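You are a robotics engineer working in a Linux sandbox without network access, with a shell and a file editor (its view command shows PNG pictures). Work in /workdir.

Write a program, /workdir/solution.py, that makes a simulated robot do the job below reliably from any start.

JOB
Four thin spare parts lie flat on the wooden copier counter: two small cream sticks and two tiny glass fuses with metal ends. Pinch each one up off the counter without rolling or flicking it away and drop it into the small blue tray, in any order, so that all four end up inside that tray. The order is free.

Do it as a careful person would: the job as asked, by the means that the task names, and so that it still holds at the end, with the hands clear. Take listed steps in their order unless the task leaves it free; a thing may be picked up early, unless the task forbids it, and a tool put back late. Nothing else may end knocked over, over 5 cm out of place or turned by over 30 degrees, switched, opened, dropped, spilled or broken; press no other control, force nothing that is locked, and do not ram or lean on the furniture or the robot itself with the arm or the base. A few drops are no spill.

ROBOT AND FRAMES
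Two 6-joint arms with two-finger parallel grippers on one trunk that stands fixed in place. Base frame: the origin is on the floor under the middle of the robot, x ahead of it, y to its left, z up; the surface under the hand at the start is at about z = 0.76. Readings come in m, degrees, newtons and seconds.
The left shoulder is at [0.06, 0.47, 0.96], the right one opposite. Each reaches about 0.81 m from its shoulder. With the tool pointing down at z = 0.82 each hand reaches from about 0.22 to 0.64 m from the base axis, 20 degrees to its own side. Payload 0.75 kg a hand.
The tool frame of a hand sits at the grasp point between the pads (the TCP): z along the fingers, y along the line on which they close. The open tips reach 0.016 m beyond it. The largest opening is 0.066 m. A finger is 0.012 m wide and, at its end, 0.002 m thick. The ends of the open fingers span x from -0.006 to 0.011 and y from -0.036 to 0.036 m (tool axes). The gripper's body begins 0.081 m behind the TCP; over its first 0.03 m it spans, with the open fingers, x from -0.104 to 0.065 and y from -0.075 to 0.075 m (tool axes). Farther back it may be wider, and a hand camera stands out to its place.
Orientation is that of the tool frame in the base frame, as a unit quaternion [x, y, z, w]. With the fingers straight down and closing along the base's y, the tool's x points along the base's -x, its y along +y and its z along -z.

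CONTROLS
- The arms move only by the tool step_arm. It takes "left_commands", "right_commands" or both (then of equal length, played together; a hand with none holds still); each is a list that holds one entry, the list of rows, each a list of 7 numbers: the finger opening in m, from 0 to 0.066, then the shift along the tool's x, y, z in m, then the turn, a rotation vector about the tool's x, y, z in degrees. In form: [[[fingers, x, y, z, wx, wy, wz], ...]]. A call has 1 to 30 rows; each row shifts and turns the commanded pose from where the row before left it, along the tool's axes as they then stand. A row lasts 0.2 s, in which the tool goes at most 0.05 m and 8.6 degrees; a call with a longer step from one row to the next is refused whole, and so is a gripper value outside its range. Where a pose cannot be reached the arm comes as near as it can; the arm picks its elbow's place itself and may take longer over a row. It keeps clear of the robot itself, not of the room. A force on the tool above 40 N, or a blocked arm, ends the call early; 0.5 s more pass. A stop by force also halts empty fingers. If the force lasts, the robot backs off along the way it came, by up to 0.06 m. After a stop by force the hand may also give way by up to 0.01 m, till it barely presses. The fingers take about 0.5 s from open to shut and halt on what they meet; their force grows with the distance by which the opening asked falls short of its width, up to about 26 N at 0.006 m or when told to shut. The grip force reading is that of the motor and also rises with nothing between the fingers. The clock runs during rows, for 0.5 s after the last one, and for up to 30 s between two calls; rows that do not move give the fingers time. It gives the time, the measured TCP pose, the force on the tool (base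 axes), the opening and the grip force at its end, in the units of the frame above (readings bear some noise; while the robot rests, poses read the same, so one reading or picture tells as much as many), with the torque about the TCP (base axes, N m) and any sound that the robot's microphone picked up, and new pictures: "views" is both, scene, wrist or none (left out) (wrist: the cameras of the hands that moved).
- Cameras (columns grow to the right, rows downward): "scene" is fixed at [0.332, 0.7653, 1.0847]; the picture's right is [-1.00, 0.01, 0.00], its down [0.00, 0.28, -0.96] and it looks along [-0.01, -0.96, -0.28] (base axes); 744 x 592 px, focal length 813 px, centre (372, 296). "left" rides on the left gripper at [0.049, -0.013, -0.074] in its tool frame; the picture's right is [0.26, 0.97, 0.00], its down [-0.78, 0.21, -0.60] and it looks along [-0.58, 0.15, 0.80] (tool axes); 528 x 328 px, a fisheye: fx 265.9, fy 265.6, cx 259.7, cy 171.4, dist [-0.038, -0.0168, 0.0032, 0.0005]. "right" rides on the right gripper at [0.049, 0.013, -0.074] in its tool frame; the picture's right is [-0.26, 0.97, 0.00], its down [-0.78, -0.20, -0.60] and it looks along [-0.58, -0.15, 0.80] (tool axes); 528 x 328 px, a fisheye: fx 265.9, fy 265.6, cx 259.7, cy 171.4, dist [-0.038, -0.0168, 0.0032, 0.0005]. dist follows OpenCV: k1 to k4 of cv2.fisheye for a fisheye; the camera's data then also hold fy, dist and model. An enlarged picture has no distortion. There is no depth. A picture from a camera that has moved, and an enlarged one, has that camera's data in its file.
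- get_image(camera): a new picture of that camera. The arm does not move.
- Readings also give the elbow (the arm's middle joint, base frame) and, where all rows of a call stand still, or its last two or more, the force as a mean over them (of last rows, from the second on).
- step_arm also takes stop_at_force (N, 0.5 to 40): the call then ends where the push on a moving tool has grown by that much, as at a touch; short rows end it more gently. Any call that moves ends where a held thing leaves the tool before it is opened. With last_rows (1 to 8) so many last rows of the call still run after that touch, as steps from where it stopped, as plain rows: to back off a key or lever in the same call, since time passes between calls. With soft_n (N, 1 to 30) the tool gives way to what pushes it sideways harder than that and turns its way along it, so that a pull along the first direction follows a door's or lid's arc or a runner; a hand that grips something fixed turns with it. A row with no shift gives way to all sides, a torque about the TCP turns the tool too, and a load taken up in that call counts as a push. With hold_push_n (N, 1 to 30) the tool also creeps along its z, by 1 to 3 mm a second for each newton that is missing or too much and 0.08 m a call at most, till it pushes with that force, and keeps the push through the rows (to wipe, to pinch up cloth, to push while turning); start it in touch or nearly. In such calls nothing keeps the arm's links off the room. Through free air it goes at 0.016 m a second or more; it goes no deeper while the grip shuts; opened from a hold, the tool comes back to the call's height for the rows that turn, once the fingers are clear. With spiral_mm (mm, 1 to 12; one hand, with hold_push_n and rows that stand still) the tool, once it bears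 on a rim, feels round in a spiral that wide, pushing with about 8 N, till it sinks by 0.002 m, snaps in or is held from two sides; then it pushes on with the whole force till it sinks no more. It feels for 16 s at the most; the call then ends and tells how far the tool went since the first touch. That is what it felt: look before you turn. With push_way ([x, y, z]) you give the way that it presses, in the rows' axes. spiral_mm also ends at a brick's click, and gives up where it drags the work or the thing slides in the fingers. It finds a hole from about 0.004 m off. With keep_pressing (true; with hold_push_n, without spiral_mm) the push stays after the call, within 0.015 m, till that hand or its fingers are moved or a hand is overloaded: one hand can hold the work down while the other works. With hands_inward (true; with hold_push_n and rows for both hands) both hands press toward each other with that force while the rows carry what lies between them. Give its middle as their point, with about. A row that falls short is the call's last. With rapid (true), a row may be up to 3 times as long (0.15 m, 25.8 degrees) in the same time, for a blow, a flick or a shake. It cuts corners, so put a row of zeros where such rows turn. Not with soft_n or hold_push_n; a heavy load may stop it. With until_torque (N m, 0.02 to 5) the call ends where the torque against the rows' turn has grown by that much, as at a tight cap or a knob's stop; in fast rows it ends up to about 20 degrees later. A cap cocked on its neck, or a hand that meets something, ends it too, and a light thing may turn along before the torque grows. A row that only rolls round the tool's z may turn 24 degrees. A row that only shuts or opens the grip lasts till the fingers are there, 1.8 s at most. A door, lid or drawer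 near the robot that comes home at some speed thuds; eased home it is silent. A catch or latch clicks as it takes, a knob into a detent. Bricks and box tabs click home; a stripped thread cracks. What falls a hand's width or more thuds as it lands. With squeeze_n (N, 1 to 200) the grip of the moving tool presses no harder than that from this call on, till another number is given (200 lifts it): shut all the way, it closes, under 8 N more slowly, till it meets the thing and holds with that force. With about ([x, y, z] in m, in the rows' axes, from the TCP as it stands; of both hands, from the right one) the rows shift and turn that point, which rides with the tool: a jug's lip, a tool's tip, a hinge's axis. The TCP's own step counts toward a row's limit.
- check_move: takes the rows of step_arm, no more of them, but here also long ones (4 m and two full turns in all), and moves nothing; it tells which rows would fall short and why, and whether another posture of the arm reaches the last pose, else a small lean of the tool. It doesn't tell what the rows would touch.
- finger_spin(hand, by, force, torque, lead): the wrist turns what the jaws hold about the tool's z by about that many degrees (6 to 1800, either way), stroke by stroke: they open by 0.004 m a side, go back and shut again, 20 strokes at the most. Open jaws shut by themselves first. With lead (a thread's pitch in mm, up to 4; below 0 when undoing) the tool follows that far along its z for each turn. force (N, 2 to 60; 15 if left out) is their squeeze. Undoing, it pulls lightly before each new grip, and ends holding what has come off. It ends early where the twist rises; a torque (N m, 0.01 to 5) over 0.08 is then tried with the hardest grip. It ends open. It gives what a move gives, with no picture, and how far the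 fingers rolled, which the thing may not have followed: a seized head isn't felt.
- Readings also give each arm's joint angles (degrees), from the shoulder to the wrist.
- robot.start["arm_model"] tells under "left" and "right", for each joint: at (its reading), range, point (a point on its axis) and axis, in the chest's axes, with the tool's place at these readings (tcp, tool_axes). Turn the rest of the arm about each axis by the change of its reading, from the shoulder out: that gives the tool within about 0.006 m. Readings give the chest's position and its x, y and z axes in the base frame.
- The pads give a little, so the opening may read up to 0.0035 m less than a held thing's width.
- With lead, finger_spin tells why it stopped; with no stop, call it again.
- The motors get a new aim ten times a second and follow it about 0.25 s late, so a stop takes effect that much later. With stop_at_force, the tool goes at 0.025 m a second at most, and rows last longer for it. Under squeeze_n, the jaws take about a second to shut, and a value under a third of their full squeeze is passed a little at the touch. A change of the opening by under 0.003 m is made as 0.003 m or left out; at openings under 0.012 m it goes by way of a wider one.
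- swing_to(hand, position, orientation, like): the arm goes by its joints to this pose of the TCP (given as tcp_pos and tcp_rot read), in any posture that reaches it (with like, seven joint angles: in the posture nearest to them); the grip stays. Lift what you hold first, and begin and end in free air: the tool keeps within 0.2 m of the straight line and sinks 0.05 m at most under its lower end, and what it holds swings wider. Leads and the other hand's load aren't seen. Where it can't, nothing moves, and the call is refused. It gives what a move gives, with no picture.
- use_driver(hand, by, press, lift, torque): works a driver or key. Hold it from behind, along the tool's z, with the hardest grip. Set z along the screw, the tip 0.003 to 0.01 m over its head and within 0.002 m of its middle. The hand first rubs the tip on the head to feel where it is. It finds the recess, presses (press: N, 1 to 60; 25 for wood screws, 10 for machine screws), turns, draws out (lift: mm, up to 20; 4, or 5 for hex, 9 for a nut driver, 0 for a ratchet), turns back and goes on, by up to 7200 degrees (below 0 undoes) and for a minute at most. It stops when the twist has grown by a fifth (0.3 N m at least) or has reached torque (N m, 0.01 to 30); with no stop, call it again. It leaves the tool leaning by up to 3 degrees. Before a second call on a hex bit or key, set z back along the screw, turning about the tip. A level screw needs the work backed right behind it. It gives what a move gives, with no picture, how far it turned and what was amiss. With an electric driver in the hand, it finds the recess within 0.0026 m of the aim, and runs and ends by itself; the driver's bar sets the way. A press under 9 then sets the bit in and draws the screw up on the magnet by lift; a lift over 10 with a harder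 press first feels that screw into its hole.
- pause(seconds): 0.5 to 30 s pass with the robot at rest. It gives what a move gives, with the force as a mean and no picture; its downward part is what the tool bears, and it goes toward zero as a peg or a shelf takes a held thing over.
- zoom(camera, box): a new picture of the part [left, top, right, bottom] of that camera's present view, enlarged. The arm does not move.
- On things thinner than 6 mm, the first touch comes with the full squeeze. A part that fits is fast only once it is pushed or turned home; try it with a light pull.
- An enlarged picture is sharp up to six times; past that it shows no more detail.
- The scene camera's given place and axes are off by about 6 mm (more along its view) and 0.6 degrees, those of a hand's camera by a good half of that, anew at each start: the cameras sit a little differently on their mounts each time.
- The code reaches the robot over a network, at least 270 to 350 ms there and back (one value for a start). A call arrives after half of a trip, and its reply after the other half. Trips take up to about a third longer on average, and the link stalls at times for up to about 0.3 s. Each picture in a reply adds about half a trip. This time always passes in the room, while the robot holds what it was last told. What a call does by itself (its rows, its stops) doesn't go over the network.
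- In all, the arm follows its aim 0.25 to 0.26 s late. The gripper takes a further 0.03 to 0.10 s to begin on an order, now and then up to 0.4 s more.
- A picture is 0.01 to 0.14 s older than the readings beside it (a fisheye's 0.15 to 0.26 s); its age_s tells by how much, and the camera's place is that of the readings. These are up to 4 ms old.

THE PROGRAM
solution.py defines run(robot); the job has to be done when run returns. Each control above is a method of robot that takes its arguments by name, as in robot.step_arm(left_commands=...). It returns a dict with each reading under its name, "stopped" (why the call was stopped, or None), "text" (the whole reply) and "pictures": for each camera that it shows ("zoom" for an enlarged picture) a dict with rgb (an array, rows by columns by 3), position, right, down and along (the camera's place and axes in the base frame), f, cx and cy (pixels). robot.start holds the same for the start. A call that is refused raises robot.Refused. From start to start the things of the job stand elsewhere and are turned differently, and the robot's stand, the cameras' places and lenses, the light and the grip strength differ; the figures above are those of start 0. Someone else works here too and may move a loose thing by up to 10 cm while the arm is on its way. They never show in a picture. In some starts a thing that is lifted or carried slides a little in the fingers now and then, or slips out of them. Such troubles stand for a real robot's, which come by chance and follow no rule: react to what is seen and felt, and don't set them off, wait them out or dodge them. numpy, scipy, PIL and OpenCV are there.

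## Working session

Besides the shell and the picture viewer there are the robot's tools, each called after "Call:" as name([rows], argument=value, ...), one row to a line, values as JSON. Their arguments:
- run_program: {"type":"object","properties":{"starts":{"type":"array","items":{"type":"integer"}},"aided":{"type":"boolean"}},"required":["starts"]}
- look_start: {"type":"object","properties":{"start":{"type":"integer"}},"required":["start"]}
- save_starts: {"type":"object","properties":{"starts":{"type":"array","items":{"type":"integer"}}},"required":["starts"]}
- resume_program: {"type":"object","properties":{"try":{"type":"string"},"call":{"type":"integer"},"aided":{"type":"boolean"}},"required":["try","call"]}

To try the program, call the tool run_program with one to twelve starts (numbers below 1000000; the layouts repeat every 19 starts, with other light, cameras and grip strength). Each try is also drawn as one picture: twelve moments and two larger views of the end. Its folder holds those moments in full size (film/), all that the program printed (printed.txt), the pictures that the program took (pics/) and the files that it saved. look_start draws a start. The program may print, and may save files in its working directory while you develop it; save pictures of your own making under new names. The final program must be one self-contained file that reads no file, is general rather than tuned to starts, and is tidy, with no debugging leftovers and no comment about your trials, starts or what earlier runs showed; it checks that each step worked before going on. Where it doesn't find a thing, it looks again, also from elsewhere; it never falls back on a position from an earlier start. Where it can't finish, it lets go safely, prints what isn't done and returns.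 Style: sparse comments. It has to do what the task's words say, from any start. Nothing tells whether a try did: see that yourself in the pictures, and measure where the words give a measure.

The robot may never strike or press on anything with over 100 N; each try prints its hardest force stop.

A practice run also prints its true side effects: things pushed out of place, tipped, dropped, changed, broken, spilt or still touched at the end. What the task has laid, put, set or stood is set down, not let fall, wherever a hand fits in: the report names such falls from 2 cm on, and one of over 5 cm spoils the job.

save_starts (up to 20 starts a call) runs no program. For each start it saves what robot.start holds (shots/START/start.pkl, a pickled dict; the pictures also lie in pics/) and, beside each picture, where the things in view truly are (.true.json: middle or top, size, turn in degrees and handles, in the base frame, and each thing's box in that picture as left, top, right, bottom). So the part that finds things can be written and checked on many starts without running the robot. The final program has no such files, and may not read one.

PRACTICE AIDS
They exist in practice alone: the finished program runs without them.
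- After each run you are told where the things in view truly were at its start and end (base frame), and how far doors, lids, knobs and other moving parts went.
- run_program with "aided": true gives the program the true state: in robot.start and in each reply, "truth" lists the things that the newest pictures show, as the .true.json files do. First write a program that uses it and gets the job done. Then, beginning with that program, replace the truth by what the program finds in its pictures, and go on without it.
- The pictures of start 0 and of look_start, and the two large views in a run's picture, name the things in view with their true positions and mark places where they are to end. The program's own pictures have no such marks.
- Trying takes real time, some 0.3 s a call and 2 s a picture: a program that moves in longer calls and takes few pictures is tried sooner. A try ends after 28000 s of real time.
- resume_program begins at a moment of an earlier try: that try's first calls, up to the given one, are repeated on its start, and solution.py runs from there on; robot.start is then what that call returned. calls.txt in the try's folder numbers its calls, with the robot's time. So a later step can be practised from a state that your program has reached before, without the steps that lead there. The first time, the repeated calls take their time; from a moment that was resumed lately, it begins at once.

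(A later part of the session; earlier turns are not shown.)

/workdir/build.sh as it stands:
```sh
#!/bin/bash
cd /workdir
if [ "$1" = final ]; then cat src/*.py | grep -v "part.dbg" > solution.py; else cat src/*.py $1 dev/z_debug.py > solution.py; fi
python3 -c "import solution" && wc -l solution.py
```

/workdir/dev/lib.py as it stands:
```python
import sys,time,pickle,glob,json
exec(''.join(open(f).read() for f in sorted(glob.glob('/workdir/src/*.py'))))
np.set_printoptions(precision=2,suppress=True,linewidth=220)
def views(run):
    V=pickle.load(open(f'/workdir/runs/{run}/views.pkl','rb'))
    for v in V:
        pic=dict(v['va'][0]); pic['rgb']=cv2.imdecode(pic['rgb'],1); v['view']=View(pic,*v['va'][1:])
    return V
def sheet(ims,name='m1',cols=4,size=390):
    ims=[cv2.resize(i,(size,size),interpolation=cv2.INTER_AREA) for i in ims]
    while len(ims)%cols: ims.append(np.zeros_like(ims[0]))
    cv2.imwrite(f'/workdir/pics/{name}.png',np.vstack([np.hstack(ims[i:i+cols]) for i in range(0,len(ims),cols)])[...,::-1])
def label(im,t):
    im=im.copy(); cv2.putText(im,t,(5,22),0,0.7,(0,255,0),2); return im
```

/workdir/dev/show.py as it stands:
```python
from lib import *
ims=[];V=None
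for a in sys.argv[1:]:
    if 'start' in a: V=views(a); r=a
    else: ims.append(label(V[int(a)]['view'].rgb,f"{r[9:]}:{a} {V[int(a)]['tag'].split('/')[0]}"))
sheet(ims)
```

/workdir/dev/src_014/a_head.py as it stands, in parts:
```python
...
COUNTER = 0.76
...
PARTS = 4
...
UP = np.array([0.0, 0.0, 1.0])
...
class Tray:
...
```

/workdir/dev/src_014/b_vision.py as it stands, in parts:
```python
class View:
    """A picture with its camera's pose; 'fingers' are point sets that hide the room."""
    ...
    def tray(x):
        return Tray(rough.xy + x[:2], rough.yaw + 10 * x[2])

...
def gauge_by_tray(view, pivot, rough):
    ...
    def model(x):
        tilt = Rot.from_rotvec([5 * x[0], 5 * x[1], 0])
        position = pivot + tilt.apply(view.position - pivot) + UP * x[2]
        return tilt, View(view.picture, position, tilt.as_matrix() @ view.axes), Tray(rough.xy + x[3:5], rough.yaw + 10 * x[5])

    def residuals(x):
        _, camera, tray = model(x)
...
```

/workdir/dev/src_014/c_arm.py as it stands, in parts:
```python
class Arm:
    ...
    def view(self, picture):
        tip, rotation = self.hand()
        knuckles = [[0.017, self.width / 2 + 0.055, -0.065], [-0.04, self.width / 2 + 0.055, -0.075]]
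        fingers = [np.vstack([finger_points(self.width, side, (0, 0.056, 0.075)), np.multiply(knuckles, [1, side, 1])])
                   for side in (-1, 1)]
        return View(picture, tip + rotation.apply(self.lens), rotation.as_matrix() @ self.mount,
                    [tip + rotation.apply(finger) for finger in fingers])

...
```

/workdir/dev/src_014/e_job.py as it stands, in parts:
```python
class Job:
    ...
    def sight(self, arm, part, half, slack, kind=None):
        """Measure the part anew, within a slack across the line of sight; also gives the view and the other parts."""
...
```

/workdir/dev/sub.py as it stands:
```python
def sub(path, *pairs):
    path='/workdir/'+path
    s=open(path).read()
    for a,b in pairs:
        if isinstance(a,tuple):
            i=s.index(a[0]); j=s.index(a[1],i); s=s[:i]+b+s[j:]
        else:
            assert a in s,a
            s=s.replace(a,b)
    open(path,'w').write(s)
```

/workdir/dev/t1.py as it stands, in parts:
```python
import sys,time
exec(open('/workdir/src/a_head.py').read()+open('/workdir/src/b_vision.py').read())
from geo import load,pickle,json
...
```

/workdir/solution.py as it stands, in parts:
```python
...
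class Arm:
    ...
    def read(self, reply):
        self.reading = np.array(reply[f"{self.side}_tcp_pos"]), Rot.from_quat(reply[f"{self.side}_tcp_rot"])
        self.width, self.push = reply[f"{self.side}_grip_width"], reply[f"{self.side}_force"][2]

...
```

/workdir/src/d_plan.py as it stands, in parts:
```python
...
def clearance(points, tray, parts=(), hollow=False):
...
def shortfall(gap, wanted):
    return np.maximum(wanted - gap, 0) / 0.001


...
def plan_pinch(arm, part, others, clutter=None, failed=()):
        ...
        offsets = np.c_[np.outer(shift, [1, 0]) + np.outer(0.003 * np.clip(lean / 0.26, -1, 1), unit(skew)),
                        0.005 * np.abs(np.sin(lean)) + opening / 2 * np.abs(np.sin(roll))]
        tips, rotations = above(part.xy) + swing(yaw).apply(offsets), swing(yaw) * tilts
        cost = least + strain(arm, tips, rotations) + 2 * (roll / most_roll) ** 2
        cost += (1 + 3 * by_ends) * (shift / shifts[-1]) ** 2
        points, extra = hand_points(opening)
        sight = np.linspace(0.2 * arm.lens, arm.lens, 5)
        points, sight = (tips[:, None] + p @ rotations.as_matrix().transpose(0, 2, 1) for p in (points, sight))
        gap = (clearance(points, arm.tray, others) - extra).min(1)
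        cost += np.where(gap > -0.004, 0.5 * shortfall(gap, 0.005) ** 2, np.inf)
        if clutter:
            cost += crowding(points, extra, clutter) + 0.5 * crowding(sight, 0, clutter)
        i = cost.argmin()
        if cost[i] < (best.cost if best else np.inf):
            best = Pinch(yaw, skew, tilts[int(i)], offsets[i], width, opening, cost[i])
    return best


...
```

Call:
run_program(starts=[33,29,20])

```text
start 33: the program ran to its end; ended at 890 s after 383 calls; force stops 0; side effects: none; picture: runs/015_start33/film.png
truly, at the start (base frame, m): bridge saddle middle [0.379, 0.081, 0.762], turned -16.0 degrees; label dish top [0.499, -0.005, 0.764], turned -7.0 degrees; bridge saddle middle [0.481, -0.123, 0.762], turned -51.0 degrees; glass fuse middle [0.395, 0.168, 0.763], turned -81.0 degrees; glass fuse middle [0.572, -0.125, 0.763], turned -156.0 degrees; label dish middle [0.499, -0.005, 0.77], turned -7.0 degrees; rubber stamp middle [0.53, -0.32, 0.799], turned -90.0 degrees; card in a pouch middle [0.45, 0.35, 0.761], turned -87.0 degrees; index card middle [0.43, -0.43, 0.761], turned -90.0 degrees
truly, at the end (base frame, m): bridge saddle middle [0.485, 0.013, 0.766], turned -3.0 degrees; label dish top [0.498, -0.003, 0.764], turned -8.0 degrees; bridge saddle middle [0.744, -0.173, 0.762], turned -161.0 degrees; glass fuse middle [0.503, -0.016, 0.767], turned -47.0 degrees; glass fuse middle [0.468, 0.015, 0.767], turned -176.0 degrees; card in a pouch middle [0.45, 0.35, 0.761], turned -87.0 degrees; index card middle [0.43, -0.43, 0.761], turned -90.0 degrees; rubber stamp middle [0.53, -0.32, 0.799], turned -90.0 degrees; card in a pouch middle [0.45, 0.52, 0.761], turned -90.0 degrees; pouch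 press power switch middle [0.575, 0.5, 0.787], turned to -0.0 degrees (shut 0.0, open 46.0); copier copy button middle [0.427, 0.73, 1.004], slid to -0.0 (shut 0.0, open 0.003); pouch press lid middle [0.706, 0.44, 0.855], turned to -0.0 degrees (shut 0.0, open 85.0); label dish middle [0.498, -0.003, 0.77], turned -8.0 degrees; pouch press middle [0.709, 0.44, 0.81], turned -90.0 degrees
truly, parts that move: pouch press power switch turns from 0 (shut) to 46 (open) degrees: -0 at the start, -0 to -0 on the way, -0 at the end; copier copy button slides from 0 (shut) to 3 (open) mm: -0 at the start, -0 to -0 on the way, -0 at the end; pouch press lid turns from 0 (shut) to 85 (open) degrees: -0 at the start, -0 to -0 on the way, -0 at the end; comb punch lever turns from 0 (shut) to 60 (open) degrees: -0 at the start, -0 to -0 on the way, -0 at the end
Setback: staged far
Setback: staged far
Setback: the part isn't where it was seen
Setback: there is no room to pinch the part
Setback: the part isn't where it was seen
Setback: the part isn't where it was seen
Setback: the part isn't where it was seen
Setback: the part isn't where it was seen
Setback: it can't be looked at from above
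Setback: the part isn't where it was seen
Setback: it can't be looked at from above
Setback: there is no room to pinch the part
Setback: the part isn't where it was seen
Setback: the part isn't where it was seen
Setback: it can't be looked at from above
Setback: there is no room to pinch the part
Setback: the part isn't where it was seen
Setback: the part isn't where it was seen
Setback: it can't be looked at from above
Setback: it can't be looked at from above
Setback: the part isn't where it was seen
Not done: 1 of the parts not seen in the tray.

start 29: the program ran to its end; ended at 835 s after 360 calls; force stops 0; side effects: none; picture: runs/015_start29/film.png
truly, at the start (base frame, m): bridge saddle middle [0.352, 0.123, 0.762], turned -104.0 degrees; label dish top [0.414, -0.023, 0.764], turned -96.0 degrees; bridge saddle middle [0.567, -0.048, 0.762], turned 147.0 degrees; glass fuse middle [0.41, 0.104, 0.763], turned 40.0 degrees; glass fuse middle [0.561, -0.096, 0.763], turned 42.0 degrees; label dish middle [0.414, -0.023, 0.77], turned -96.0 degrees; card in a pouch middle [0.45, 0.35, 0.761], turned -87.0 degrees
truly, at the end (base frame, m): bridge saddle middle [0.417, -0.026, 0.766], turned -72.0 degrees; label dish top [0.415, -0.025, 0.764], turned -96.0 degrees; bridge saddle middle [0.699, -0.139, 0.762], turned -179.0 degrees; glass fuse middle [0.408, 0.001, 0.767], turned -139.0 degrees; glass fuse middle [0.411, -0.047, 0.767], turned -54.0 degrees; card in a pouch middle [0.45, 0.35, 0.761], turned -87.0 degrees; index card middle [0.43, -0.43, 0.761], turned -90.0 degrees; rubber stamp middle [0.53, -0.32, 0.799], turned -90.0 degrees; card in a pouch middle [0.45, 0.52, 0.761], turned -90.0 degrees; label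 dish middle [0.415, -0.025, 0.77], turned -96.0 degrees; pouch press lid middle [0.706, 0.44, 0.855], turned to -0.0 degrees (shut 0.0, open 85.0); copier copy button middle [0.427, 0.73, 1.004], slid to -0.0 (shut 0.0, open 0.003); pouch press middle [0.709, 0.44, 0.81], turned -90.0 degrees
truly, parts that move: copier copy button slides from 0 (shut) to 3 (open) mm: -0 at the start, -0 to -0 on the way, -0 at the end; pouch press lid turns from 0 (shut) to 85 (open) degrees: -0 at the start, -0 to -0 on the way, -0 at the end; comb punch lever turns from 0 (shut) to 60 (open) degrees: -0 at the start, -0 to -0 on the way, -0 at the end; pouch press power switch turns from 0 (shut) to 46 (open) degrees: -0 at the start, -0 to -0 on the way, -0 at the end; top tea counter drawer slides from 0 (shut) to 475 (open) mm: 0 at the start, 0 to 0 on the way, 0 at the end
Setback: the part isn't where it was seen
Setback: the part isn't where it was seen
Setback: staged far
Setback: there is no room to pinch the part
Setback: the part isn't where it was seen
Setback: staged far
Setback: there is no room to pinch the part
Setback: a fingertip met something above the counter
Setback: the part isn't where it was seen
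Setback: the part isn't where it was seen
Setback: the part isn't where it was seen
Setback: the part isn't where it was seen
Setback: the part isn't where it was seen
Setback: there is no room to pinch the part
Setback: it can't be looked at from above
Setback: the part isn't where it was seen
Not done: 1 of the parts not seen in the tray.

start 20: the program ran to its end; ended at 517 s after 270 calls; force stops 0; side effects: none; picture: runs/015_start20/film.png
truly, at the start (base frame, m): bridge saddle middle [0.563, 0.122, 0.762], turned 132.0 degrees; label dish top [0.435, -0.029, 0.764], turned 123.0 degrees; bridge saddle middle [0.459, -0.15, 0.762], turned -150.0 degrees; glass fuse middle [0.551, 0.248, 0.763], turned 14.0 degrees; glass fuse middle [0.453, -0.29, 0.763], turned -68.0 degrees; label dish middle [0.435, -0.029, 0.77], turned 123.0 degrees; card in a pouch middle [0.45, 0.35, 0.761], turned -87.0 degrees; rubber stamp middle [0.53, -0.32, 0.799], turned -90.0 degrees; index card middle [0.43, -0.43, 0.761], turned -90.0 degrees
truly, at the end (base frame, m): bridge saddle middle [0.443, -0.004, 0.766], turned 43.0 degrees; label dish top [0.435, -0.029, 0.764], turned 123.0 degrees; bridge saddle middle [0.45, -0.036, 0.766], turned 126.0 degrees; glass fuse middle [0.411, -0.015, 0.767], turned -106.0 degrees; glass fuse middle [0.448, -0.068, 0.767], turned 152.0 degrees; card in a pouch middle [0.45, 0.35, 0.761], turned -87.0 degrees; index card middle [0.43, -0.43, 0.761], turned -90.0 degrees; rubber stamp middle [0.53, -0.32, 0.799], turned -90.0 degrees; card in a pouch middle [0.45, 0.52, 0.761], turned -90.0 degrees; pouch press power switch middle [0.575, 0.5, 0.787], turned to -0.0 degrees (shut 0.0, open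 46.0); label dish middle [0.435, -0.029, 0.77], turned 123.0 degrees; pouch press lid middle [0.706, 0.44, 0.855], turned to -0.0 degrees (shut 0.0, open 85.0); pouch press middle [0.709, 0.44, 0.81], turned -90.0 degrees
truly, parts that move: pouch press power switch turns from 0 (shut) to 46 (open) degrees: -0 at the start, -0 to -0 on the way, -0 at the end; copier copy button slides from 0 (shut) to 3 (open) mm: -0 at the start, -0 to -0 on the way, -0 at the end; pouch press lid turns from 0 (shut) to 85 (open) degrees: -0 at the start, -0 to -0 on the way, -0 at the end; comb punch lever turns from 0 (shut) to 60 (open) degrees: -0 at the start, -0 to -0 on the way, -0 at the end
Setback: staged far
Setback: the part isn't where it was seen
Setback: the part isn't held
Setback: staged far
All parts are in the tray.
```

```bash
cd /workdir; python3 dev/summ.py 015 | cut -c1-330; grep -n STAGED runs/015*/log.txt
```

```text
== 015_start20
 |in0 z1 |S |in0 z5 |S
  18 r stick[460.9 -156.4] m0.41 | yaw119 lean-5 roll0 skew0 off[-1. 0. 0.4] w8 open22 cost0.6 |touch -0.3 n5 miss[-0.1 -0.2 2.4] Fz11. |w0.007 |w0.0 |!! carry staged far z11 |in0 z12
  51 r stick[676.1 -124.3] m0.40 | yaw19 lean40 roll2 skew0 off[1.5 0. 4.1] w40 open55 cost54.7 |!! carry the part isn't where it was seen z17
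  64 r stick[619.4 -165.2] m0.30 | yaw-59 lean35 roll0 skew0.7 off[-1.7 1.9 2.9] w8 open37 cost12.6 |touch -5.6 n9 miss[0.4 0.7 2.5] Fz8.6 |touch -0.3 n4 miss[1. -0.2 2.3] Fz7.8 |w0.0069 |in1 z27
 106 l stick[570. 122.6] m0.43 | yaw312 lean40 roll0 skew0 off[3. 0. 3.2] w40 open60 cost6.5 |touch -2.0 n6 miss[0.1 -1.2 2.5] Fz12.2 |w0.0 |!! carry the part isn't held z31
 131 r fuse[452.2 -295.7] m0.47 | yaw21 lean15 roll0 skew0 off[0.3 0. 1.3] w6 open20 cost0.9 |touch -1.9 n7 miss[-1.1 -0.1 2.4] Fz16.1 |touch -0.0 n6 miss[-0.2 -0.4 2.5] Fz19.1 |w0.0062 |w0.0 |!! carry staged far z39 |in1 z40
 180 l fuse[559.6 248. ] m0.49 | yaw103 lean5 roll-6 skew0 off[1. 0. 1.4] w6 open20 cost2.3 |touch -0.1 n6 miss[0.6 0.1 2.5] Fz9.4 |w0.0054 |in2 z48
 209 r fuse[667.8 -135.7] m0.41 | yaw15 lean40 roll11 skew0 off[-2.3 0. 5.2] w6 open20 cost32.9 |touch -2.7 n6 miss[0.5 1.1 2.2] Fz8. |w0.0059 |in3 z54
 239 l stick[582.3 133.2] m0.42 | yaw40 lean30 roll0 skew-0.7 off[-9.7 -1.9 2.5] w8 open37 cost10.4 |touch 0.1 n7 miss[1.1 -1.4 2.6] Fz7.6 |w0.007 |in4 z60
== 015_start29
 |in0 z1 |S |in0 z5 |S
  19 l stick[352.7 128.4] m0.34 | yaw-14 lean-15 roll0 skew0 off[5. 0. 1.3] w8 open22 cost2.4 |!! carry the part isn't where it was seen z9
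  29 l stick[380.1 66.5] m0.34 | yaw166 lean5 roll7 skew0 off[13. 0. 1.5] w8 open17 cost16.8 |!! carry the part isn't where it was seen z14
  42 l fuse[411.7 108.9] m0.36 | yaw-50 lean5 roll0 skew0 off[1. 0. 0.4] w6 open20 cost0.1 |touch 1.7 n7 miss[0.6 0. 2.5] Fz16.6 |w0.0055 |HIGH |w0.0055 |in1 z22
  75 r stick[566.3 -44.6] m0.37 | yaw58 lean35 roll-3 skew0.2 off[-5.1 0.6 3.5] w8 open24 cost6.3 |touch -5.1 n8 miss[0.7 0.5 2.3] Fz7.9 |w0.0067 |w0.0 |!! carry staged far z26 |in1 z27
 111 r stick[698.7 -136.1] m0.40 | |!! carry there is no room to pinch the part z30
 117 r fuse[563.1 -92.2] m0.38 | yaw50 lean30 roll0 skew0 off[3. 0. 2.5] w32 open52 cost6.4 |!! carry the part isn't where it was seen z35
 130 r fuse[561. -89.9] m0.33 | yaw128 lean-5 roll-14 skew0 off[-1. 0. 2.3] w6 open16 cost7.3 |touch 1.7 n6 miss[1.5 0.8 2.6] Fz11.8 |w0.0053 |w0.0 |!! carry staged far z41 |in1 z42
 165 r fuse[671.9 -152.4] m0.46 | yaw2 lean35 roll-6 skew0 off[-2.3 0. 3.9] w6 open20 cost14.5 |touch 5.5 n5 miss[0.5 2.1 2.2] Fz9.3 |w0.0057 |in2 z50 |in2 z51 |S |in2 z54 |S
 205 l stick[380.1 67.7] m0.34 | yaw-14 lean-10 roll-6 skew-0.4 off[-13.9 0.8 2.1] w8 open23 cost16.6 |touch 3.9 n6 miss[0.5 -0.3 2.5] Fz14.7 |w0.007 |in3 z62
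 234 l stick[698.3 -135.8] m0.40 | |!! carry there is no room to pinch the part z63
 241 r stick[700.1 -130.6] m0.40 | yaw2 lean45 roll2 skew0 off[3. 0. 4.5] w40 open55 cost78.5 |!! carry a fingertip met something above the counter z68
 260 r stick[698.5 -137.8] m0.39 | yaw1 lean45 roll2 skew0 off[0. 0. 4.5] w40 open55 cost69.0 |!! carry the part isn't where it was seen z73
 273 r stick[698.8 -137.8] m0.39 | yaw2 lean45 roll2 skew0 off[1.5 0. 4.5] w40 open55 cost71.1 |!! carry the part isn't where it was seen z78 |in3 z81 |S |in3 z86 |S
 308 r stick[698.6 -137.6] m0.40 | yaw1 lean45 roll2 skew0 off[0. 0. 4.5] w40 open60 cost92.3 |!! carry the part isn't where it was seen z93 |in3 z96 |S |in3 z100 |S
 338 r stick[331. -372.4] m0.90 |!! carry the part isn't where it was seen z104
 340 r fuse[333.1 -446.2] m0.93 |!! carry the part isn't where it was seen z105
 343 l stick[698.9 -136.6] m0.39 | |!! carry there is no room to pinch the part z106
 349 l stick[701.9 -129. ] m0.41 |!! carry it can't be looked at from above z108
 353 l stick[702.4 -129.4] m0.40 |!! carry the part isn't where it was seen z111
== 015_start33
 |in0 z1 |S |in0 z5 |S
  19 l stick[390.3 78.2] m0.30 | yaw254 lean-0 roll-6 skew0 off[-4. 0. 1.2] w8 open22 cost3.1 |touch 0.5 n5 miss[0.2 0.3 2.4] Fz12.3 |w0.0072 |in1 z13
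  47 r stick[494.1 -128.1] m0.39 | yaw39 lean5 roll0 skew0 off[1. 0. 0.4] w8 open22 cost0.1 |touch 3.2 n6 miss[0.6 0.7 2.5] Fz15.8 |w0.0072 |w0.0 |!! carry staged far z17 |in1 z18
  81 r fuse[572.9 -121.4] m0.35 | yaw24 lean25 roll0 skew0 off[3. 0. 2.1] w32 open52 cost4.5 |touch 1.7 n7 miss[1.4 1.6 2.2] Fz8.3 |w0.0315 |w0.0 |!! carry staged far z24 |in1 z25
 116 r fuse[654.7 -151.4] m0.35 | yaw8 lean40 roll-4 skew0 off[3. 0. 4.8] w32 open47 cost21.4 |touch 4.4 n8 miss[0.6 -0.3 2.5] Fz17.9 |touch 1.5 n7 miss[1. 1.7 2.4] Fz9.9 |!! carry the part isn't where it was seen z34
 155 r stick[746.3 -169.3] m0.37 | |!! carry there is no room to pinch the part z37
 161 r stick[686.9 -146.6] m0.38 | yaw8 lean40 roll0 skew0 off[3. 0. 3.2] w32 open47 cost11.9 |!! carry the part isn't where it was seen z41
 172 l fuse[391.6 165.5] m0.40 | yaw9 lean-10 roll0 skew0 off[-2. 0. 0.9] w6 open20 cost0.7 |touch 1.1 n5 miss[0.2 -0.1 2.3] Fz16.2 |w0.0057 |in2 z49
 201 r fuse[653.5 -145.1] m0.29 | yaw99 lean30 roll-8 skew-0.7 off[-0.4 -1.9 4.6] w6 open29 cost41.3 |!! carry the part isn't where it was seen z51 |in2 z54 |S |in2 z57 |S
 226 r stick[375.2 77.7] m0.30 |!! carry the part isn't where it was seen z60
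 232 r fuse[590.9 -134. ] m0.45 |!! carry the part isn't where it was seen z63
 239 l stick[754.4 -177.6] m0.35 |!! carry it can't be looked at from above z65
 244 r stick[752.2 -165.7] m0.31 |!! carry the part isn't where it was seen z68
 250 r fuse[653.4 -146.8] m0.28 | yaw15 lean35 roll-4 skew0 off[4.5 0. 4.4] w32 open47 cost41.1 |touch 1.5 n8 miss[1.2 0.8 2.1] Fz9.2 |touch 2.0 n7 miss[1.5 1. 2.7] Fz10.3 |w0.0315 |HIGH |w0.0315 |in3 z78
 297 l stick[745. -166.7] m0.38 |!! carry it can't be looked at from above z78 |in3 z81 |S |in3 z86 |S
 322 r stick[751. -163.7] m0.31 | |!! carry there is no room to pinch the part z91
 328 r fuse[752.6 -217.9] m0.92 |!! carry the part isn't where it was seen z94
 330 r stick[333. -179.2] m0.96 |!! carry the part isn't where it was seen z95
 333 l stick[743.9 -168.2] m0.38 |!! carry it can't be looked at from above z95
 338 r stick[751.4 -165.9] m0.31 | |!! carry there is no room to pinch the part z98 |in3 z101 |S |in3 z105 |S
 362 r stick[329.7 -266.5] m0.34 |!! carry the part isn't where it was seen z109
 368 r stick[332.2 -377.4] m0.55 |!! carry the part isn't where it was seen z112
 375 l fuse[751.5 -219.9] m0.99 |!! carry it can't be looked at from above z114
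 375 l stick[741.6 -169.3] m0.38 |!! carry it can't be looked at from above z114
 380 r fuse[748.8 -215.8] m0.89 |!! carry the part isn't where it was seen z117
runs/015_start20/log.txt:78:[ 43 t89] STAGED far at [ 676.3 -138. ]
runs/015_start20/log.txt:306:[171 t322] STAGED far at [ 653.2 -148. ]
runs/015_start29/log.txt:196:[103 t204] STAGED far at [ 676.3 -138. ]
runs/015_start29/log.txt:310:[157 t319] STAGED far at [ 653.2 -148. ]
runs/015_start33/log.txt:133:[ 73 t136] STAGED far at [ 676.3 -138. ]
runs/015_start33/log.txt:196:[108 t205] STAGED far at [ 653.2 -148. ]
```

```bash
cd /workdir; python3 dev/summ.py 008 009 010 011 012 013 014 015 | grep -E "^==|w32|w40" | grep -B1 -E "w32|w40" | grep -v '^--' | cut -c1-260; awk '/\[106 /,/\[125 /' runs/015_start20/log.txt | cut -c1-230; cd dev; python3 show.py 015_start20 28 29 30 31
```

```text
== 009_start20
  57 l stick[574.9 126.5] m0.47 | yaw312 lean30 roll0 off[3. 0. 2.5] w40 open54 cost5.2 |touch -1.6 n5 miss[1.4 -1.1 2.5] Fz5.6 |w0.0395 |in2 z25
== 009_start21
  23 l stick[355.1 40.5] m0.31 | yaw40 lean-10 roll3 off[10. 0. 1.5] w8 open22 cost2.6 |touch -6.6 n9 miss[-0.7 -0.8 2.5] Fz11.9 |w0.0071 |HIGH |w0.0071 |in1 z17
  62 r fuse[490. -246.2] m0.35 | yaw325 lean-0 roll0 off[0. 0. 0.] w32 open46 cost3.2 |touch 0.8 n6 miss[0.6 0. 2.5] Fz13.6 |w0.0314 |in2 z23
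== 009_start33
 114 r fuse[589.1 -134.8] m0.47 | yaw20 lean20 roll0 off[3. 0. 1.7] w32 open46 cost4.3 |!! carry the part isn't where it was seen z31
== 010_start33
 136 r fuse[593.4 -138. ] m0.45 | yaw20 lean25 roll0 skew0 off[3. 0. 2.1] w32 open46 cost4.5 |touch 1.8 n9 miss[1.1 0.7 2.5] Fz13.8 |w0.0315 |in4 z45
== 011_start21
  19 l stick[356.1 41.9] m0.30 | yaw40 lean-10 roll3 skew0 off[10. 0. 1.5] w8 open22 cost2.6 |touch -3.9 n7 miss[0.1 -0.8 2.4] Fz12.3 |w0.0074 |w0.0 |!! carry staged slip z11 |in0 z12
== 012_start26
 141 r fuse[403.5 -64.9] m0.42 | yaw87 lean10 roll0 skew0 off[2. 0. 0.9] w32 open46 cost3.4 |touch 0.4 n4 miss[0.6 0.5 2.7] Fz11.2 |touch -0.2 n5 miss[-0.6 -0.3 2.7] Fz15.1 |touch -0.2 n4 miss[-0.3 -1.1 2.4] Fz11.5 |!! carry the fingers can't be lined up z41
 182 r fuse[401.7 -66.1] m0.44 | yaw266 lean-0 roll0 skew0 off[0. 0. 0.] w32 open46 cost4.3 |touch -0.2 n6 miss[0.3 -0.6 2.5] Fz14.1 |w0.0315 |in3 z49 |in3 z50 |S |in3 z53 |S |in3 z56 |S |in3 z61 |S
== 012_start30
 108 r fuse[309.4 -193. ] m0.37 | yaw17 lean-15 roll0 skew0 off[-3. 0. 1.3] w32 open46 cost4.5 |touch 3.8 n6 miss[0.6 0.5 2.5] Fz21.2 |w0.0317 |w0.0 |!! carry staged slip z28 |in4 z29
== 013_start19
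  61 r stick[541.5 -206.7] m0.34 | yaw133 lean-5 roll0 skew0 off[-1. 0. 0.4] w40 open60 cost3.8 |touch 2.3 n6 miss[0.1 1.1 2.5] Fz14.8 |w0.0396 |w0.0 |!! carry staged far z21 |in1 z22
== 013_start20
  75 l stick[570.9 123.3] m0.43 | yaw312 lean35 roll0 skew0 off[3. 0. 2.9] w40 open60 cost5.8 |touch -2.3 n7 miss[1.7 -1.7 2.3] Fz10. |w0.0394 |in2 z26
== 013_start29
  91 r fuse[563.1 -90.5] m0.38 | yaw50 lean30 roll0 skew0 off[1.5 0. 2.5] w32 open52 cost6.7 |touch -2.3 n6 miss[1.2 1.3 2.7] Fz6.7 |touch -0.3 n5 miss[1. 0.3 2.6] Fz10.8 |w0.0315 |w0.0 |!! carry staged far z30 |in1 z31
 136 r fuse[654.6 -158.6] m0.38 | yaw18 lean35 roll0 skew0 off[3. 0. 2.9] w32 open52 cost45.9 |touch 6.3 n15 miss[0.8 0.2 2.5] Fz19.9 |touch 1.5 n6 miss[1.2 0.4 2.4] Fz8. |touch -0.1 n7 miss[1.6 0.4 2.5] Fz10.5 |w0.005 |!! carry the part isn't held z41
 230 r fuse[655.5 -140.2] m0.42 | yaw55 lean45 roll0 skew0 off[3. 0. 3.5] w32 open52 cost48.6 |!! carry the part isn't where it was seen z54 |in2 z57 |S |in2 z60 |S
 254 r fuse[655.1 -140.1] m0.42 | yaw20 lean40 roll0 skew0 off[3. 0. 3.2] w32 open52 cost50.4 |!! carry the part isn't where it was seen z65
 327 r fuse[653.6 -139.4] m0.42 | yaw21 lean40 roll0 skew0 off[3. 0. 3.2] w32 open52 cost54.4 |!! carry the part isn't where it was seen z97
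 370 r fuse[654.1 -139.3] m0.42 | yaw26 lean40 roll0 skew0 off[3. 0. 3.2] w32 open52 cost58.4 |!! carry the part has turned z114
 407 r fuse[655. -140.8] m0.42 | yaw20 lean40 roll0 skew0 off[3. 0. 3.2] w32 open52 cost66.4 |!! carry the part has turned z129
== 013_start33
  80 r stick[678.3 -154. ] m0.36 | yaw27 lean45 roll0 skew0 off[3. 0. 3.5] w40 open60 cost47.1 |touch -2.7 n6 miss[1.9 1.1 2.3] Fz7.7 |!! carry a fingertip met something above the counter z25
== 014_start40
  19 l stick[349.5 27.8] m0.34 | yaw40 lean-20 roll0 skew0 off[9. 0. 1.7] w8 open22 cost3.3 |!! carry the part isn't where it was seen z9
== 015_start20
  51 r stick[676.1 -124.3] m0.40 | yaw19 lean40 roll2 skew0 off[1.5 0. 4.1] w40 open55 cost54.7 |!! carry the part isn't where it was seen z17
 106 l stick[570. 122.6] m0.43 | yaw312 lean40 roll0 skew0 off[3. 0. 3.2] w40 open60 cost6.5 |touch -2.0 n6 miss[0.1 -1.2 2.5] Fz12.2 |w0.0 |!! carry the part isn't held z31
 239 l stick[582.3 133.2] m0.42 | yaw40 lean30 roll0 skew-0.7 off[-9.7 -1.9 2.5] w8 open37 cost10.4 |touch 0.1 n7 miss[1.1 -1.4 2.6] Fz7.6 |w0.007 |in4 z60
== 015_start29
 117 r fuse[563.1 -92.2] m0.38 | yaw50 lean30 roll0 skew0 off[3. 0. 2.5] w32 open52 cost6.4 |!! carry the part isn't where it was seen z35
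 241 r stick[700.1 -130.6] m0.40 | yaw2 lean45 roll2 skew0 off[3. 0. 4.5] w40 open55 cost78.5 |!! carry a fingertip met something above the counter z68
 260 r stick[698.5 -137.8] m0.39 | yaw1 lean45 roll2 skew0 off[0. 0. 4.5] w40 open55 cost69.0 |!! carry the part isn't where it was seen z73
 273 r stick[698.8 -137.8] m0.39 | yaw2 lean45 roll2 skew0 off[1.5 0. 4.5] w40 open55 cost71.1 |!! carry the part isn't where it was seen z78 |in3 z81 |S |in3 z86 |S
 308 r stick[698.6 -137.6] m0.40 | yaw1 lean45 roll2 skew0 off[0. 0. 4.5] w40 open60 cost92.3 |!! carry the part isn't where it was seen z93 |in3 z96 |S |in3 z100 |S
== 015_start33
  81 r fuse[572.9 -121.4] m0.35 | yaw24 lean25 roll0 skew0 off[3. 0. 2.1] w32 open52 cost4.5 |touch 1.7 n7 miss[1.4 1.6 2.2] Fz8.3 |w0.0315 |w0.0 |!! carry staged far z24 |in1 z25
 116 r fuse[654.7 -151.4] m0.35 | yaw8 lean40 roll-4 skew0 off[3. 0. 4.8] w32 open47 cost21.4 |touch 4.4 n8 miss[0.6 -0.3 2.5] Fz17.9 |touch 1.5 n7 miss[1. 1.7 2.4] Fz9.9 |!! carry the part isn't where it was seen z34
 161 r stick[686.9 -146.6] m0.38 | yaw8 lean40 roll0 skew0 off[3. 0. 3.2] w32 open47 cost11.9 |!! carry the part isn't where it was seen z41
 250 r fuse[653.4 -146.8] m0.28 | yaw15 lean35 roll-4 skew0 off[4.5 0. 4.4] w32 open47 cost41.1 |touch 1.5 n8 miss[1.2 0.8 2.1] Fz9.2 |touch 2.0 n7 miss[1.5 1. 2.7] Fz10.3 |w0.0315 |HIGH |w0.0315 |in3 z78
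[106 t211]       move r [ 330. -330.  220.] R[0. 0. 0.] miss [-2.8 -2.5  3.4] D0.394 F [12.   6.6  1.4] w65.9 g0.0
[106 t211] >> carry (., left, stick[570.  122.6] y42 m0.43 [43.   10.25  0.85  0.57 -0.2  -0.95  0.    0.05 40.5   0.73  0.02 74.5 ])
[106 t211] >> approach (., left, stick[570.  122.6] y42 m0.43 [43.   10.25  0.85  0.57 -0.2  -0.95  0.    0.05 40.5   0.73  0.02 74.5 ])
[107 t214]       move l [539.6 161.5 120. ] R[-34.3 -12.    0. ] miss [-0.4  1.7 -0.3] D0.552 F [-19.1  13.1  -2.4] w65.9 g0.0
[108 t214]       zoom 28 sight/approach/carry/_carry/attempt
[108 t214]    find_parts -> (stick[562.7 123.3] y42 m0.42 [40.    9.5   0.9   0.46 -0.2  -0.95  0.    0.06 39.75  0.11  0.02 36.  ])
[108 t214]    find_tray -> None
[108 t214]    plan_pinch -> pinch yaw312 lean40 roll0 skew0 off[3.  0.  3.2] w40 open60 cost6.5
[109 t220]       move l [539.6 149.3 120. ] R[-48.5 -40.    0. ] miss [-1.6 -1.2  2.3] D0.459 F [16.5 -8.4 -2.7] w60.0 g0.0
[110 t222]       move l [539.6 149.3  48.2] R[-48.5 -40.    0. ] miss [-0.9 -2.3  3. ] D0.450 F [2.2 0.6 5.4] w60.0 g0.1
[111 t222]       zoom 29 sight/approach/carry/_carry/attempt
[111 t222]    find_parts -> (stick[554.3 118.9] y42 m0.56 [38.75 12.    0.76  0.59 -0.2  -0.92  0.    0.14 38.75  0.07  0.02 22.4 ])
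[111 t222]    approach -> (stick[554.3 118.9] y42 m0.56 [38.75 12.    0.76  0.59 -0.2  -0.92  0.    0.14 38.75  0.07  0.02 22.4 ], pinch yaw312 lean40 roll0 skew0 off[3.  0.  3.2] w40 open60 cost6.5, .)
[111 t222] >> line_up (., left, pinch yaw312 lean40 roll0 skew0 off[3.  0.  3.2] w40 open60 cost6.5, stick[554.3 118.9] y42 m0.56 [38.75 12.    0.76  0.59 -0.2  -0.92  0.    0.14 38.75  0.07  0.02 22.4 ])
[112 t225]       move l [546.2 127.8  21.2] R[-47.7 -40.    0. ] miss [-2.6  1.7 -3.6] D0.466 F [-10.8   6.    6.7] w60.0 g0.0
[113 t225]       zoom 30 sight/line_up/carry/_carry/attempt
[113 t225]    find_parts -> (stick[552.7 121.2] y43 m0.77 [37.75 13.13  0.68  0.61 -0.2  -0.85  0.    0.23 37.75  0.25  0.01 17.  ])
[114 t228]       move l [547.8 126.   12.2] R[-47.3 -40.    0. ] miss [-0.7  0.  -0.5] D0.469 F [-10.7   5.3   7. ] w60.0 g0.1
[114 t228] >> touch_down (., left, pinch yaw312 lean40 roll0 skew0 off[3.  0.  3.2] w40 open60 cost6.5, stick[552.7 121.2] y43 m0.77 [37.75 13.13  0.68  0.61 -0.2  -0.85  0.    0.23 37.75  0.25  0.01 17.  ])
[115 t229]       move l [550.  123.7   9.2] R[-47.3 -40.    0. ] miss [0.9 0.1 0.4] D0.472 F [-10.7   7.3   6.4] w60.0 g0.1
[116 t230]       move l [552.  122.1   7.1] R[-47.3 -40.    0. ] miss [ 1.6 -0.3  0.2] D0.474 F [-11.9   7.2   5.5] w60.0 g0.1
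[117 t231]       move l [553.8 120.5   4.8] R[-47.3 -40.    0. ] miss [-1.1 -0.4  0.3] D0.477 F [-13.1   8.2   5.2] w60.0 g0.0
[118 t232]       move l [554.1 119.3   2.6] R[-47.3 -40.    0. ] miss [-2.4 -0.7 -1.1] D0.478 F [-12.7   5.5   6.2] w60.0 g0.0
[119 t233]       move l [553.8 118.9  -1.1] R[-47.3 -40.    0. ] miss [ 0.3 -1.3  2.3] D0.478 F [-10.8   5.9   8.4] w60.2 g0.6
[120 t234]       move l [554.5 118.6  -1.3] R[-47.3 -40.    0. ] miss [ 0.1 -1.2  2.5] D0.479 F [-14.5   8.1  12.2] w60.0 g0.2
[121 t235]    touch_down -> -0.0020
[122 t235]       zoom 31 sight/line_up/carry/_carry/attempt
[122 t235]    find_parts -> (stick[550.6 123.3] y44 m1.07 [36.   13.63  0.59  0.63 -0.2  -0.79  0.    0.27 35.25  0.32  0.06 15.4 ])
[122 t235]    line_up -> stick[553.9 120.8] y44 m1.07 [36.   13.63  0.59  0.63 -0.2  -0.79  0.    0.27 35.25  0.32  0.06 15.4 ]
[122 t235] >> grip (., left, pinch yaw312 lean40 roll0 skew0 off[3.  0.  3.2] w40 open60 cost6.5)
[123 t242]       grip 0.0 -> 0.0 8.2 [0.5517, 0.1232, 0.7759] [-2.3, 2.8, 3.5]
[123 t242] !! grip the part isn't held
[123 t242] !! carry the part isn't held
[123 t242] >> let_go (., left)
[124 t244]       grip 0.014 -> 0.0141 0.1 [0.552, 0.1235, 0.7762] [4.5, 0.5, -0.4]
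[125 t246]       move l [539.4 137.   30. ] R[-47.1 -40.2   0.1] miss [-1.7 -0.9  0.1] D0.455 F [12.3 -8.9 -8.8] w14.1 g0.0
```

View /workdir/pics/m1.png

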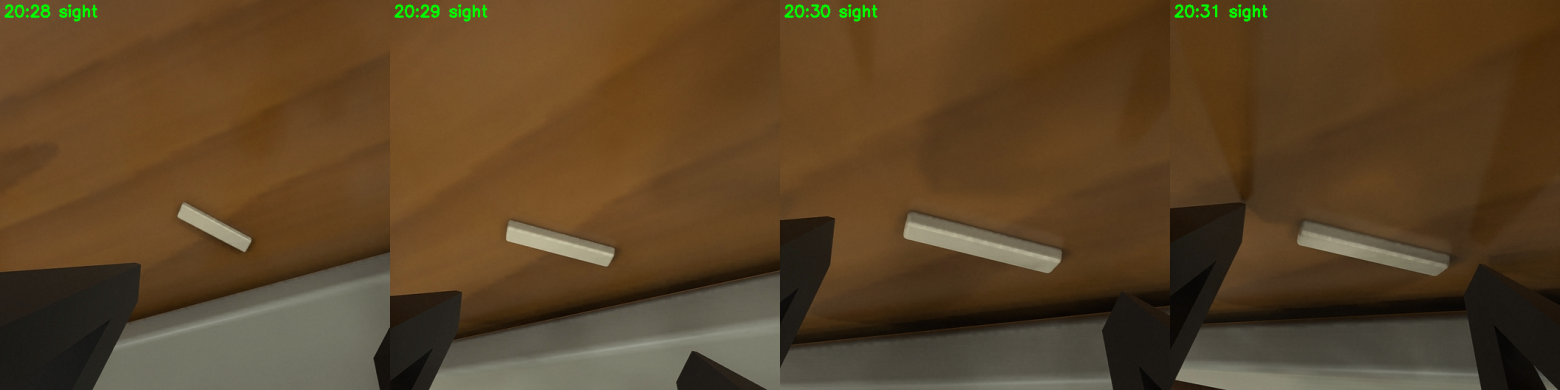

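```bash
cd /workdir/dev; python3 - <<'E'
from sub import sub
sub('src/d_plan.py',("""        gap = (clearance(points, arm.tray, others) - extra).min(1)
""","""        cost += 0.015 * shortfall(sight[:, -1, 2] - COUNTER, 0.063) ** 2  # a low camera misjudges the range
        gap = (clearance(points, arm.tray, others) - extra).min(1)
"""))
E
cd ..; ./build.sh; cd dev; python3 t22.py 0; python3 t22.py 1500 2>&1 | tail -30
```

```text
1145 solution.py
none 0.0% collide>3mm 0.0% graze 1.3% blocked 0.0% lean>=35 0.0% skew 0.0% ends 2.6%
6 0 [483.  -7.] cost3 gap33 sight67 lean25 0 0.008 left
10 1 [567. -48.] cost3 gap14 sight33 lean30 0 0.008 right
10 3 [561. -96.] cost4 gap14 sight39 lean20 0 0.032 right
12 1 [ 612. -123.] cost2 gap38 sight44 lean30 0 0.008 right
13 1 [ 422. -120.] cost18 gap11 sight101 lean31 0 0.008 right
14 3 [ 572. -125.] cost4 gap28 sight38 lean20 0 0.032 right
none 0.0% collide>3mm 1.1% graze 1.4% blocked 0.1% lean>=35 0.7% skew 1.3% ends 3.1%
0 1 [ 570. -300.] cost3 gap5 sight-7 lean3 0 0.008 right
1 2 [625. 276.] cost8 gap-11 sight-6 lean11 0 0.0065 left
1 2 [527. 329.] cost8 gap-23 sight60 lean10 0 0.032 left
1 2 [622. 267.] cost9 gap-16 sight-2 lean12 0 0.0065 left
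3 2 [496. 360.] cost4 gap-5 sight40 lean16 0 0.0065 left
4 2 [507. 246.] cost4 gap-7 sight30 lean10 0 0.0065 left
4 2 [519. 213.] cost3 gap-8 sight27 lean7 0 0.0065 left
4 2 [497. 245.] cost5 gap-9 sight34 lean11 0 0.0065 left
4 2 [517. 234.] cost3 gap-8 sight23 lean7 0 0.0065 left
5 2 [483. 267.] cost3 gap-5 sight64 lean7 0 0.0065 left
7 2 [561. 265.] cost10 gap-11 sight10 lean6 0 0.032 left
12 1 [ 619. -217.] cost1 gap-6 sight49 lean20 0 0.008 right
12 3 [ 647. -314.] cost13 gap-6 sight28 lean16 0 0.0065 right
15 0 [551. 216.] cost4 gap-10 sight10 lean6 0 0.008 left
15 0 [549. 212.] cost5 gap-10 sight13 lean6 0 0.008 left
15 0 [550. 214.] cost5 gap-10 sight11 lean6 0 0.008 left
16 2 [530. 306.] cost4 gap-12 sight22 lean7 0 0.0065 left
```

```bash
cd /workdir; ./build.sh final; awk 'length>120{print FILENAME": "FNR": "length": "$0}' solution.py; python3 -m pyflakes solution.py 2>&1 | head; python3 -m pycodestyle --max-line-length=120 solution.py 2>&1 | head; python3 - <<'E'
import ast,re,collections
s=open('solution.py').read(); t=ast.parse(s)
names=collections.Counter(re.findall(r'[A-Za-z_]\w*',s))
print([n for n,c in names.items() if c==1 and any(isinstance(x,(ast.FunctionDef,ast.ClassDef)) and x.name==n or isinstance(x,ast.Name) and x.id==n and isinstance(x.ctx,ast.Store) or isinstance(x,ast.alias) and x.name==n or isinstance(x,ast.arg) and x.arg==n for x in ast.walk(t))])
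for f in ast.walk(t):
    if isinstance(f,ast.FunctionDef):
        st={x.id for x in ast.walk(f) if isinstance(x,ast.Name) and isinstance(x.ctx,ast.Store)}|{a.arg for a in f.args.args}
        ld={x.id for x in ast.walk(f) if isinstance(x,ast.Name) and isinstance(x.ctx,ast.Load)}
        if st-ld-{'_'}: print(f.name,st-ld-{'_'})
E
grep -n "#" solution.py; grep -n -B3 -E "^(class|def) " solution.py | grep -A1 -E "^[0-9]+-.+" | head -0; tail -c 200 solution.py | cat -A | tail -5
```

```text
1073 solution.py
solution.py: 35: 121:           ([(0.50, 0.06, 0.18, -0.6), (0.33, 0.04, 0.20, -0.9), (0.33, 0.22, 0.20, -0.6), (0.46, 0.34, 0.20, 0.5)], 1.1),
solution.py: 404: 127:         return tilt, View(view.picture, position, tilt.as_matrix() @ view.axes), Tray(rough.xy + x[3:5], rough.yaw + 10 * x[5])
solution.py: 595: 126:                 rows.append([self.opening, *rotation.inv().apply(shift / count).tolist(), *np.degrees(turn / count).tolist()])
solution.py: 752: 121:     """The best way to pinch a part, by its sides or by its ends, shunning the yaws that failed; None if none is safe."""
solution.py: 1069: 121:         print(f"Not done: {missing} of the parts not seen in the tray." if missing > 0 else "All parts are in the tray.")
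python3.13: No module named pyflakes
python3.13: No module named pycodestyle
['numpy', 'Rotation']
let_go {'self'}
park {'self'}
sight {'self'}
touch_down {'self'}
check_hold {'self'}
28:# How far each joint rests from its command after rising and after falling, and the least turn back that counts.
32:# Round by round: where the left hand hovers to search (x, y, height, yaw), and how doubtful a find may be.
37:# Heights that a thing beside a part may have, and how likely each one is taken to be.
283:    # Seen aslant, the near end face adds to the length; metal ends may mirror the wood and be lost.
774:        cost += 0.015 * shortfall(sight[:, -1, 2] - COUNTER, 0.063) ** 2  # a low camera misjudges the range
950:            with suppress(Setback):  # glare or the hand's own shadow may hide the part here
        print(f"Not done: {missing} of the parts not seen in the tray." if missing > 0 else "All parts are in the tray.")$
$
$
def run(robot):$
    Job(robot).run()$
```

```bash
cd /workdir/dev; python3 - <<'E'
from sub import sub
sub('src/a_head.py',("""          ([(0.50, 0.06, 0.18, -0.6), (0.33, 0.04, 0.20, -0.9), (0.33, 0.22, 0.20, -0.6), (0.46, 0.34, 0.20, 0.5)], 1.1),
""","""          ([(0.50, 0.06, 0.18, -0.6), (0.33, 0.04, 0.20, -0.9),
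            (0.33, 0.22, 0.20, -0.6), (0.46, 0.34, 0.20, 0.5)], 1.1),
"""))
sub('src/b_vision.py',("""        position = pivot + tilt.apply(view.position - pivot) + UP * x[2]
        return tilt, View(view.picture, position, tilt.as_matrix() @ view.axes), Tray(rough.xy + x[3:5], rough.yaw + 10 * x[5])
""","""        position = pivot + tilt.apply(view.position - pivot) + UP * x[2]
        camera = View(view.picture, position, tilt.as_matrix() @ view.axes)
        return tilt, camera, Tray(rough.xy + x[3:5], rough.yaw + 10 * x[5])
"""))
sub('src/c_arm.py',("""                rows.append([self.opening, *rotation.inv().apply(shift / count).tolist(), *np.degrees(turn / count).tolist()])
""","""                step = np.r_[rotation.inv().apply(shift / count), np.degrees(turn / count)]
                rows.append([self.opening, *step.tolist()])
"""))
sub('src/d_plan.py',('''"""The best way to pinch a part, by its sides or by its ends, shunning the yaws that failed; None if none is safe."""''','''"""The best pinch by the part's sides or ends, shunning the yaws that failed; None if none is safe."""'''))
sub('src/e_job.py',("""        print(f"Not done: {missing} of the parts not seen in the tray." if missing > 0 else "All parts are in the tray.")
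""","""        if missing > 0:
            print(f"Not done: {missing} of the {PARTS} parts not seen in the tray.")
        else:
            print("All parts are in the tray.")
"""))
E
cd ..; ./build.sh final; awk 'length>120{print FNR": "length}' solution.py; python3 - <<'E'
import re
L=open('solution.py').read().split('\n')
for i,l in enumerate(L):
    if re.match(r'(class|def|@)',l) and not L[i-1].startswith('@') and not (L[i-1]==''==L[i-2] and L[i-3]!=''): print(i+1,l)
E
grep -n "dbg\|open(\|pickle\|truth" solution.py; md5sum solution.py; cp solution.py dev/final_016.py
```

```text
1079 solution.py
1b3513bebd41b47bf6887242fb3e2aed  solution.py
```

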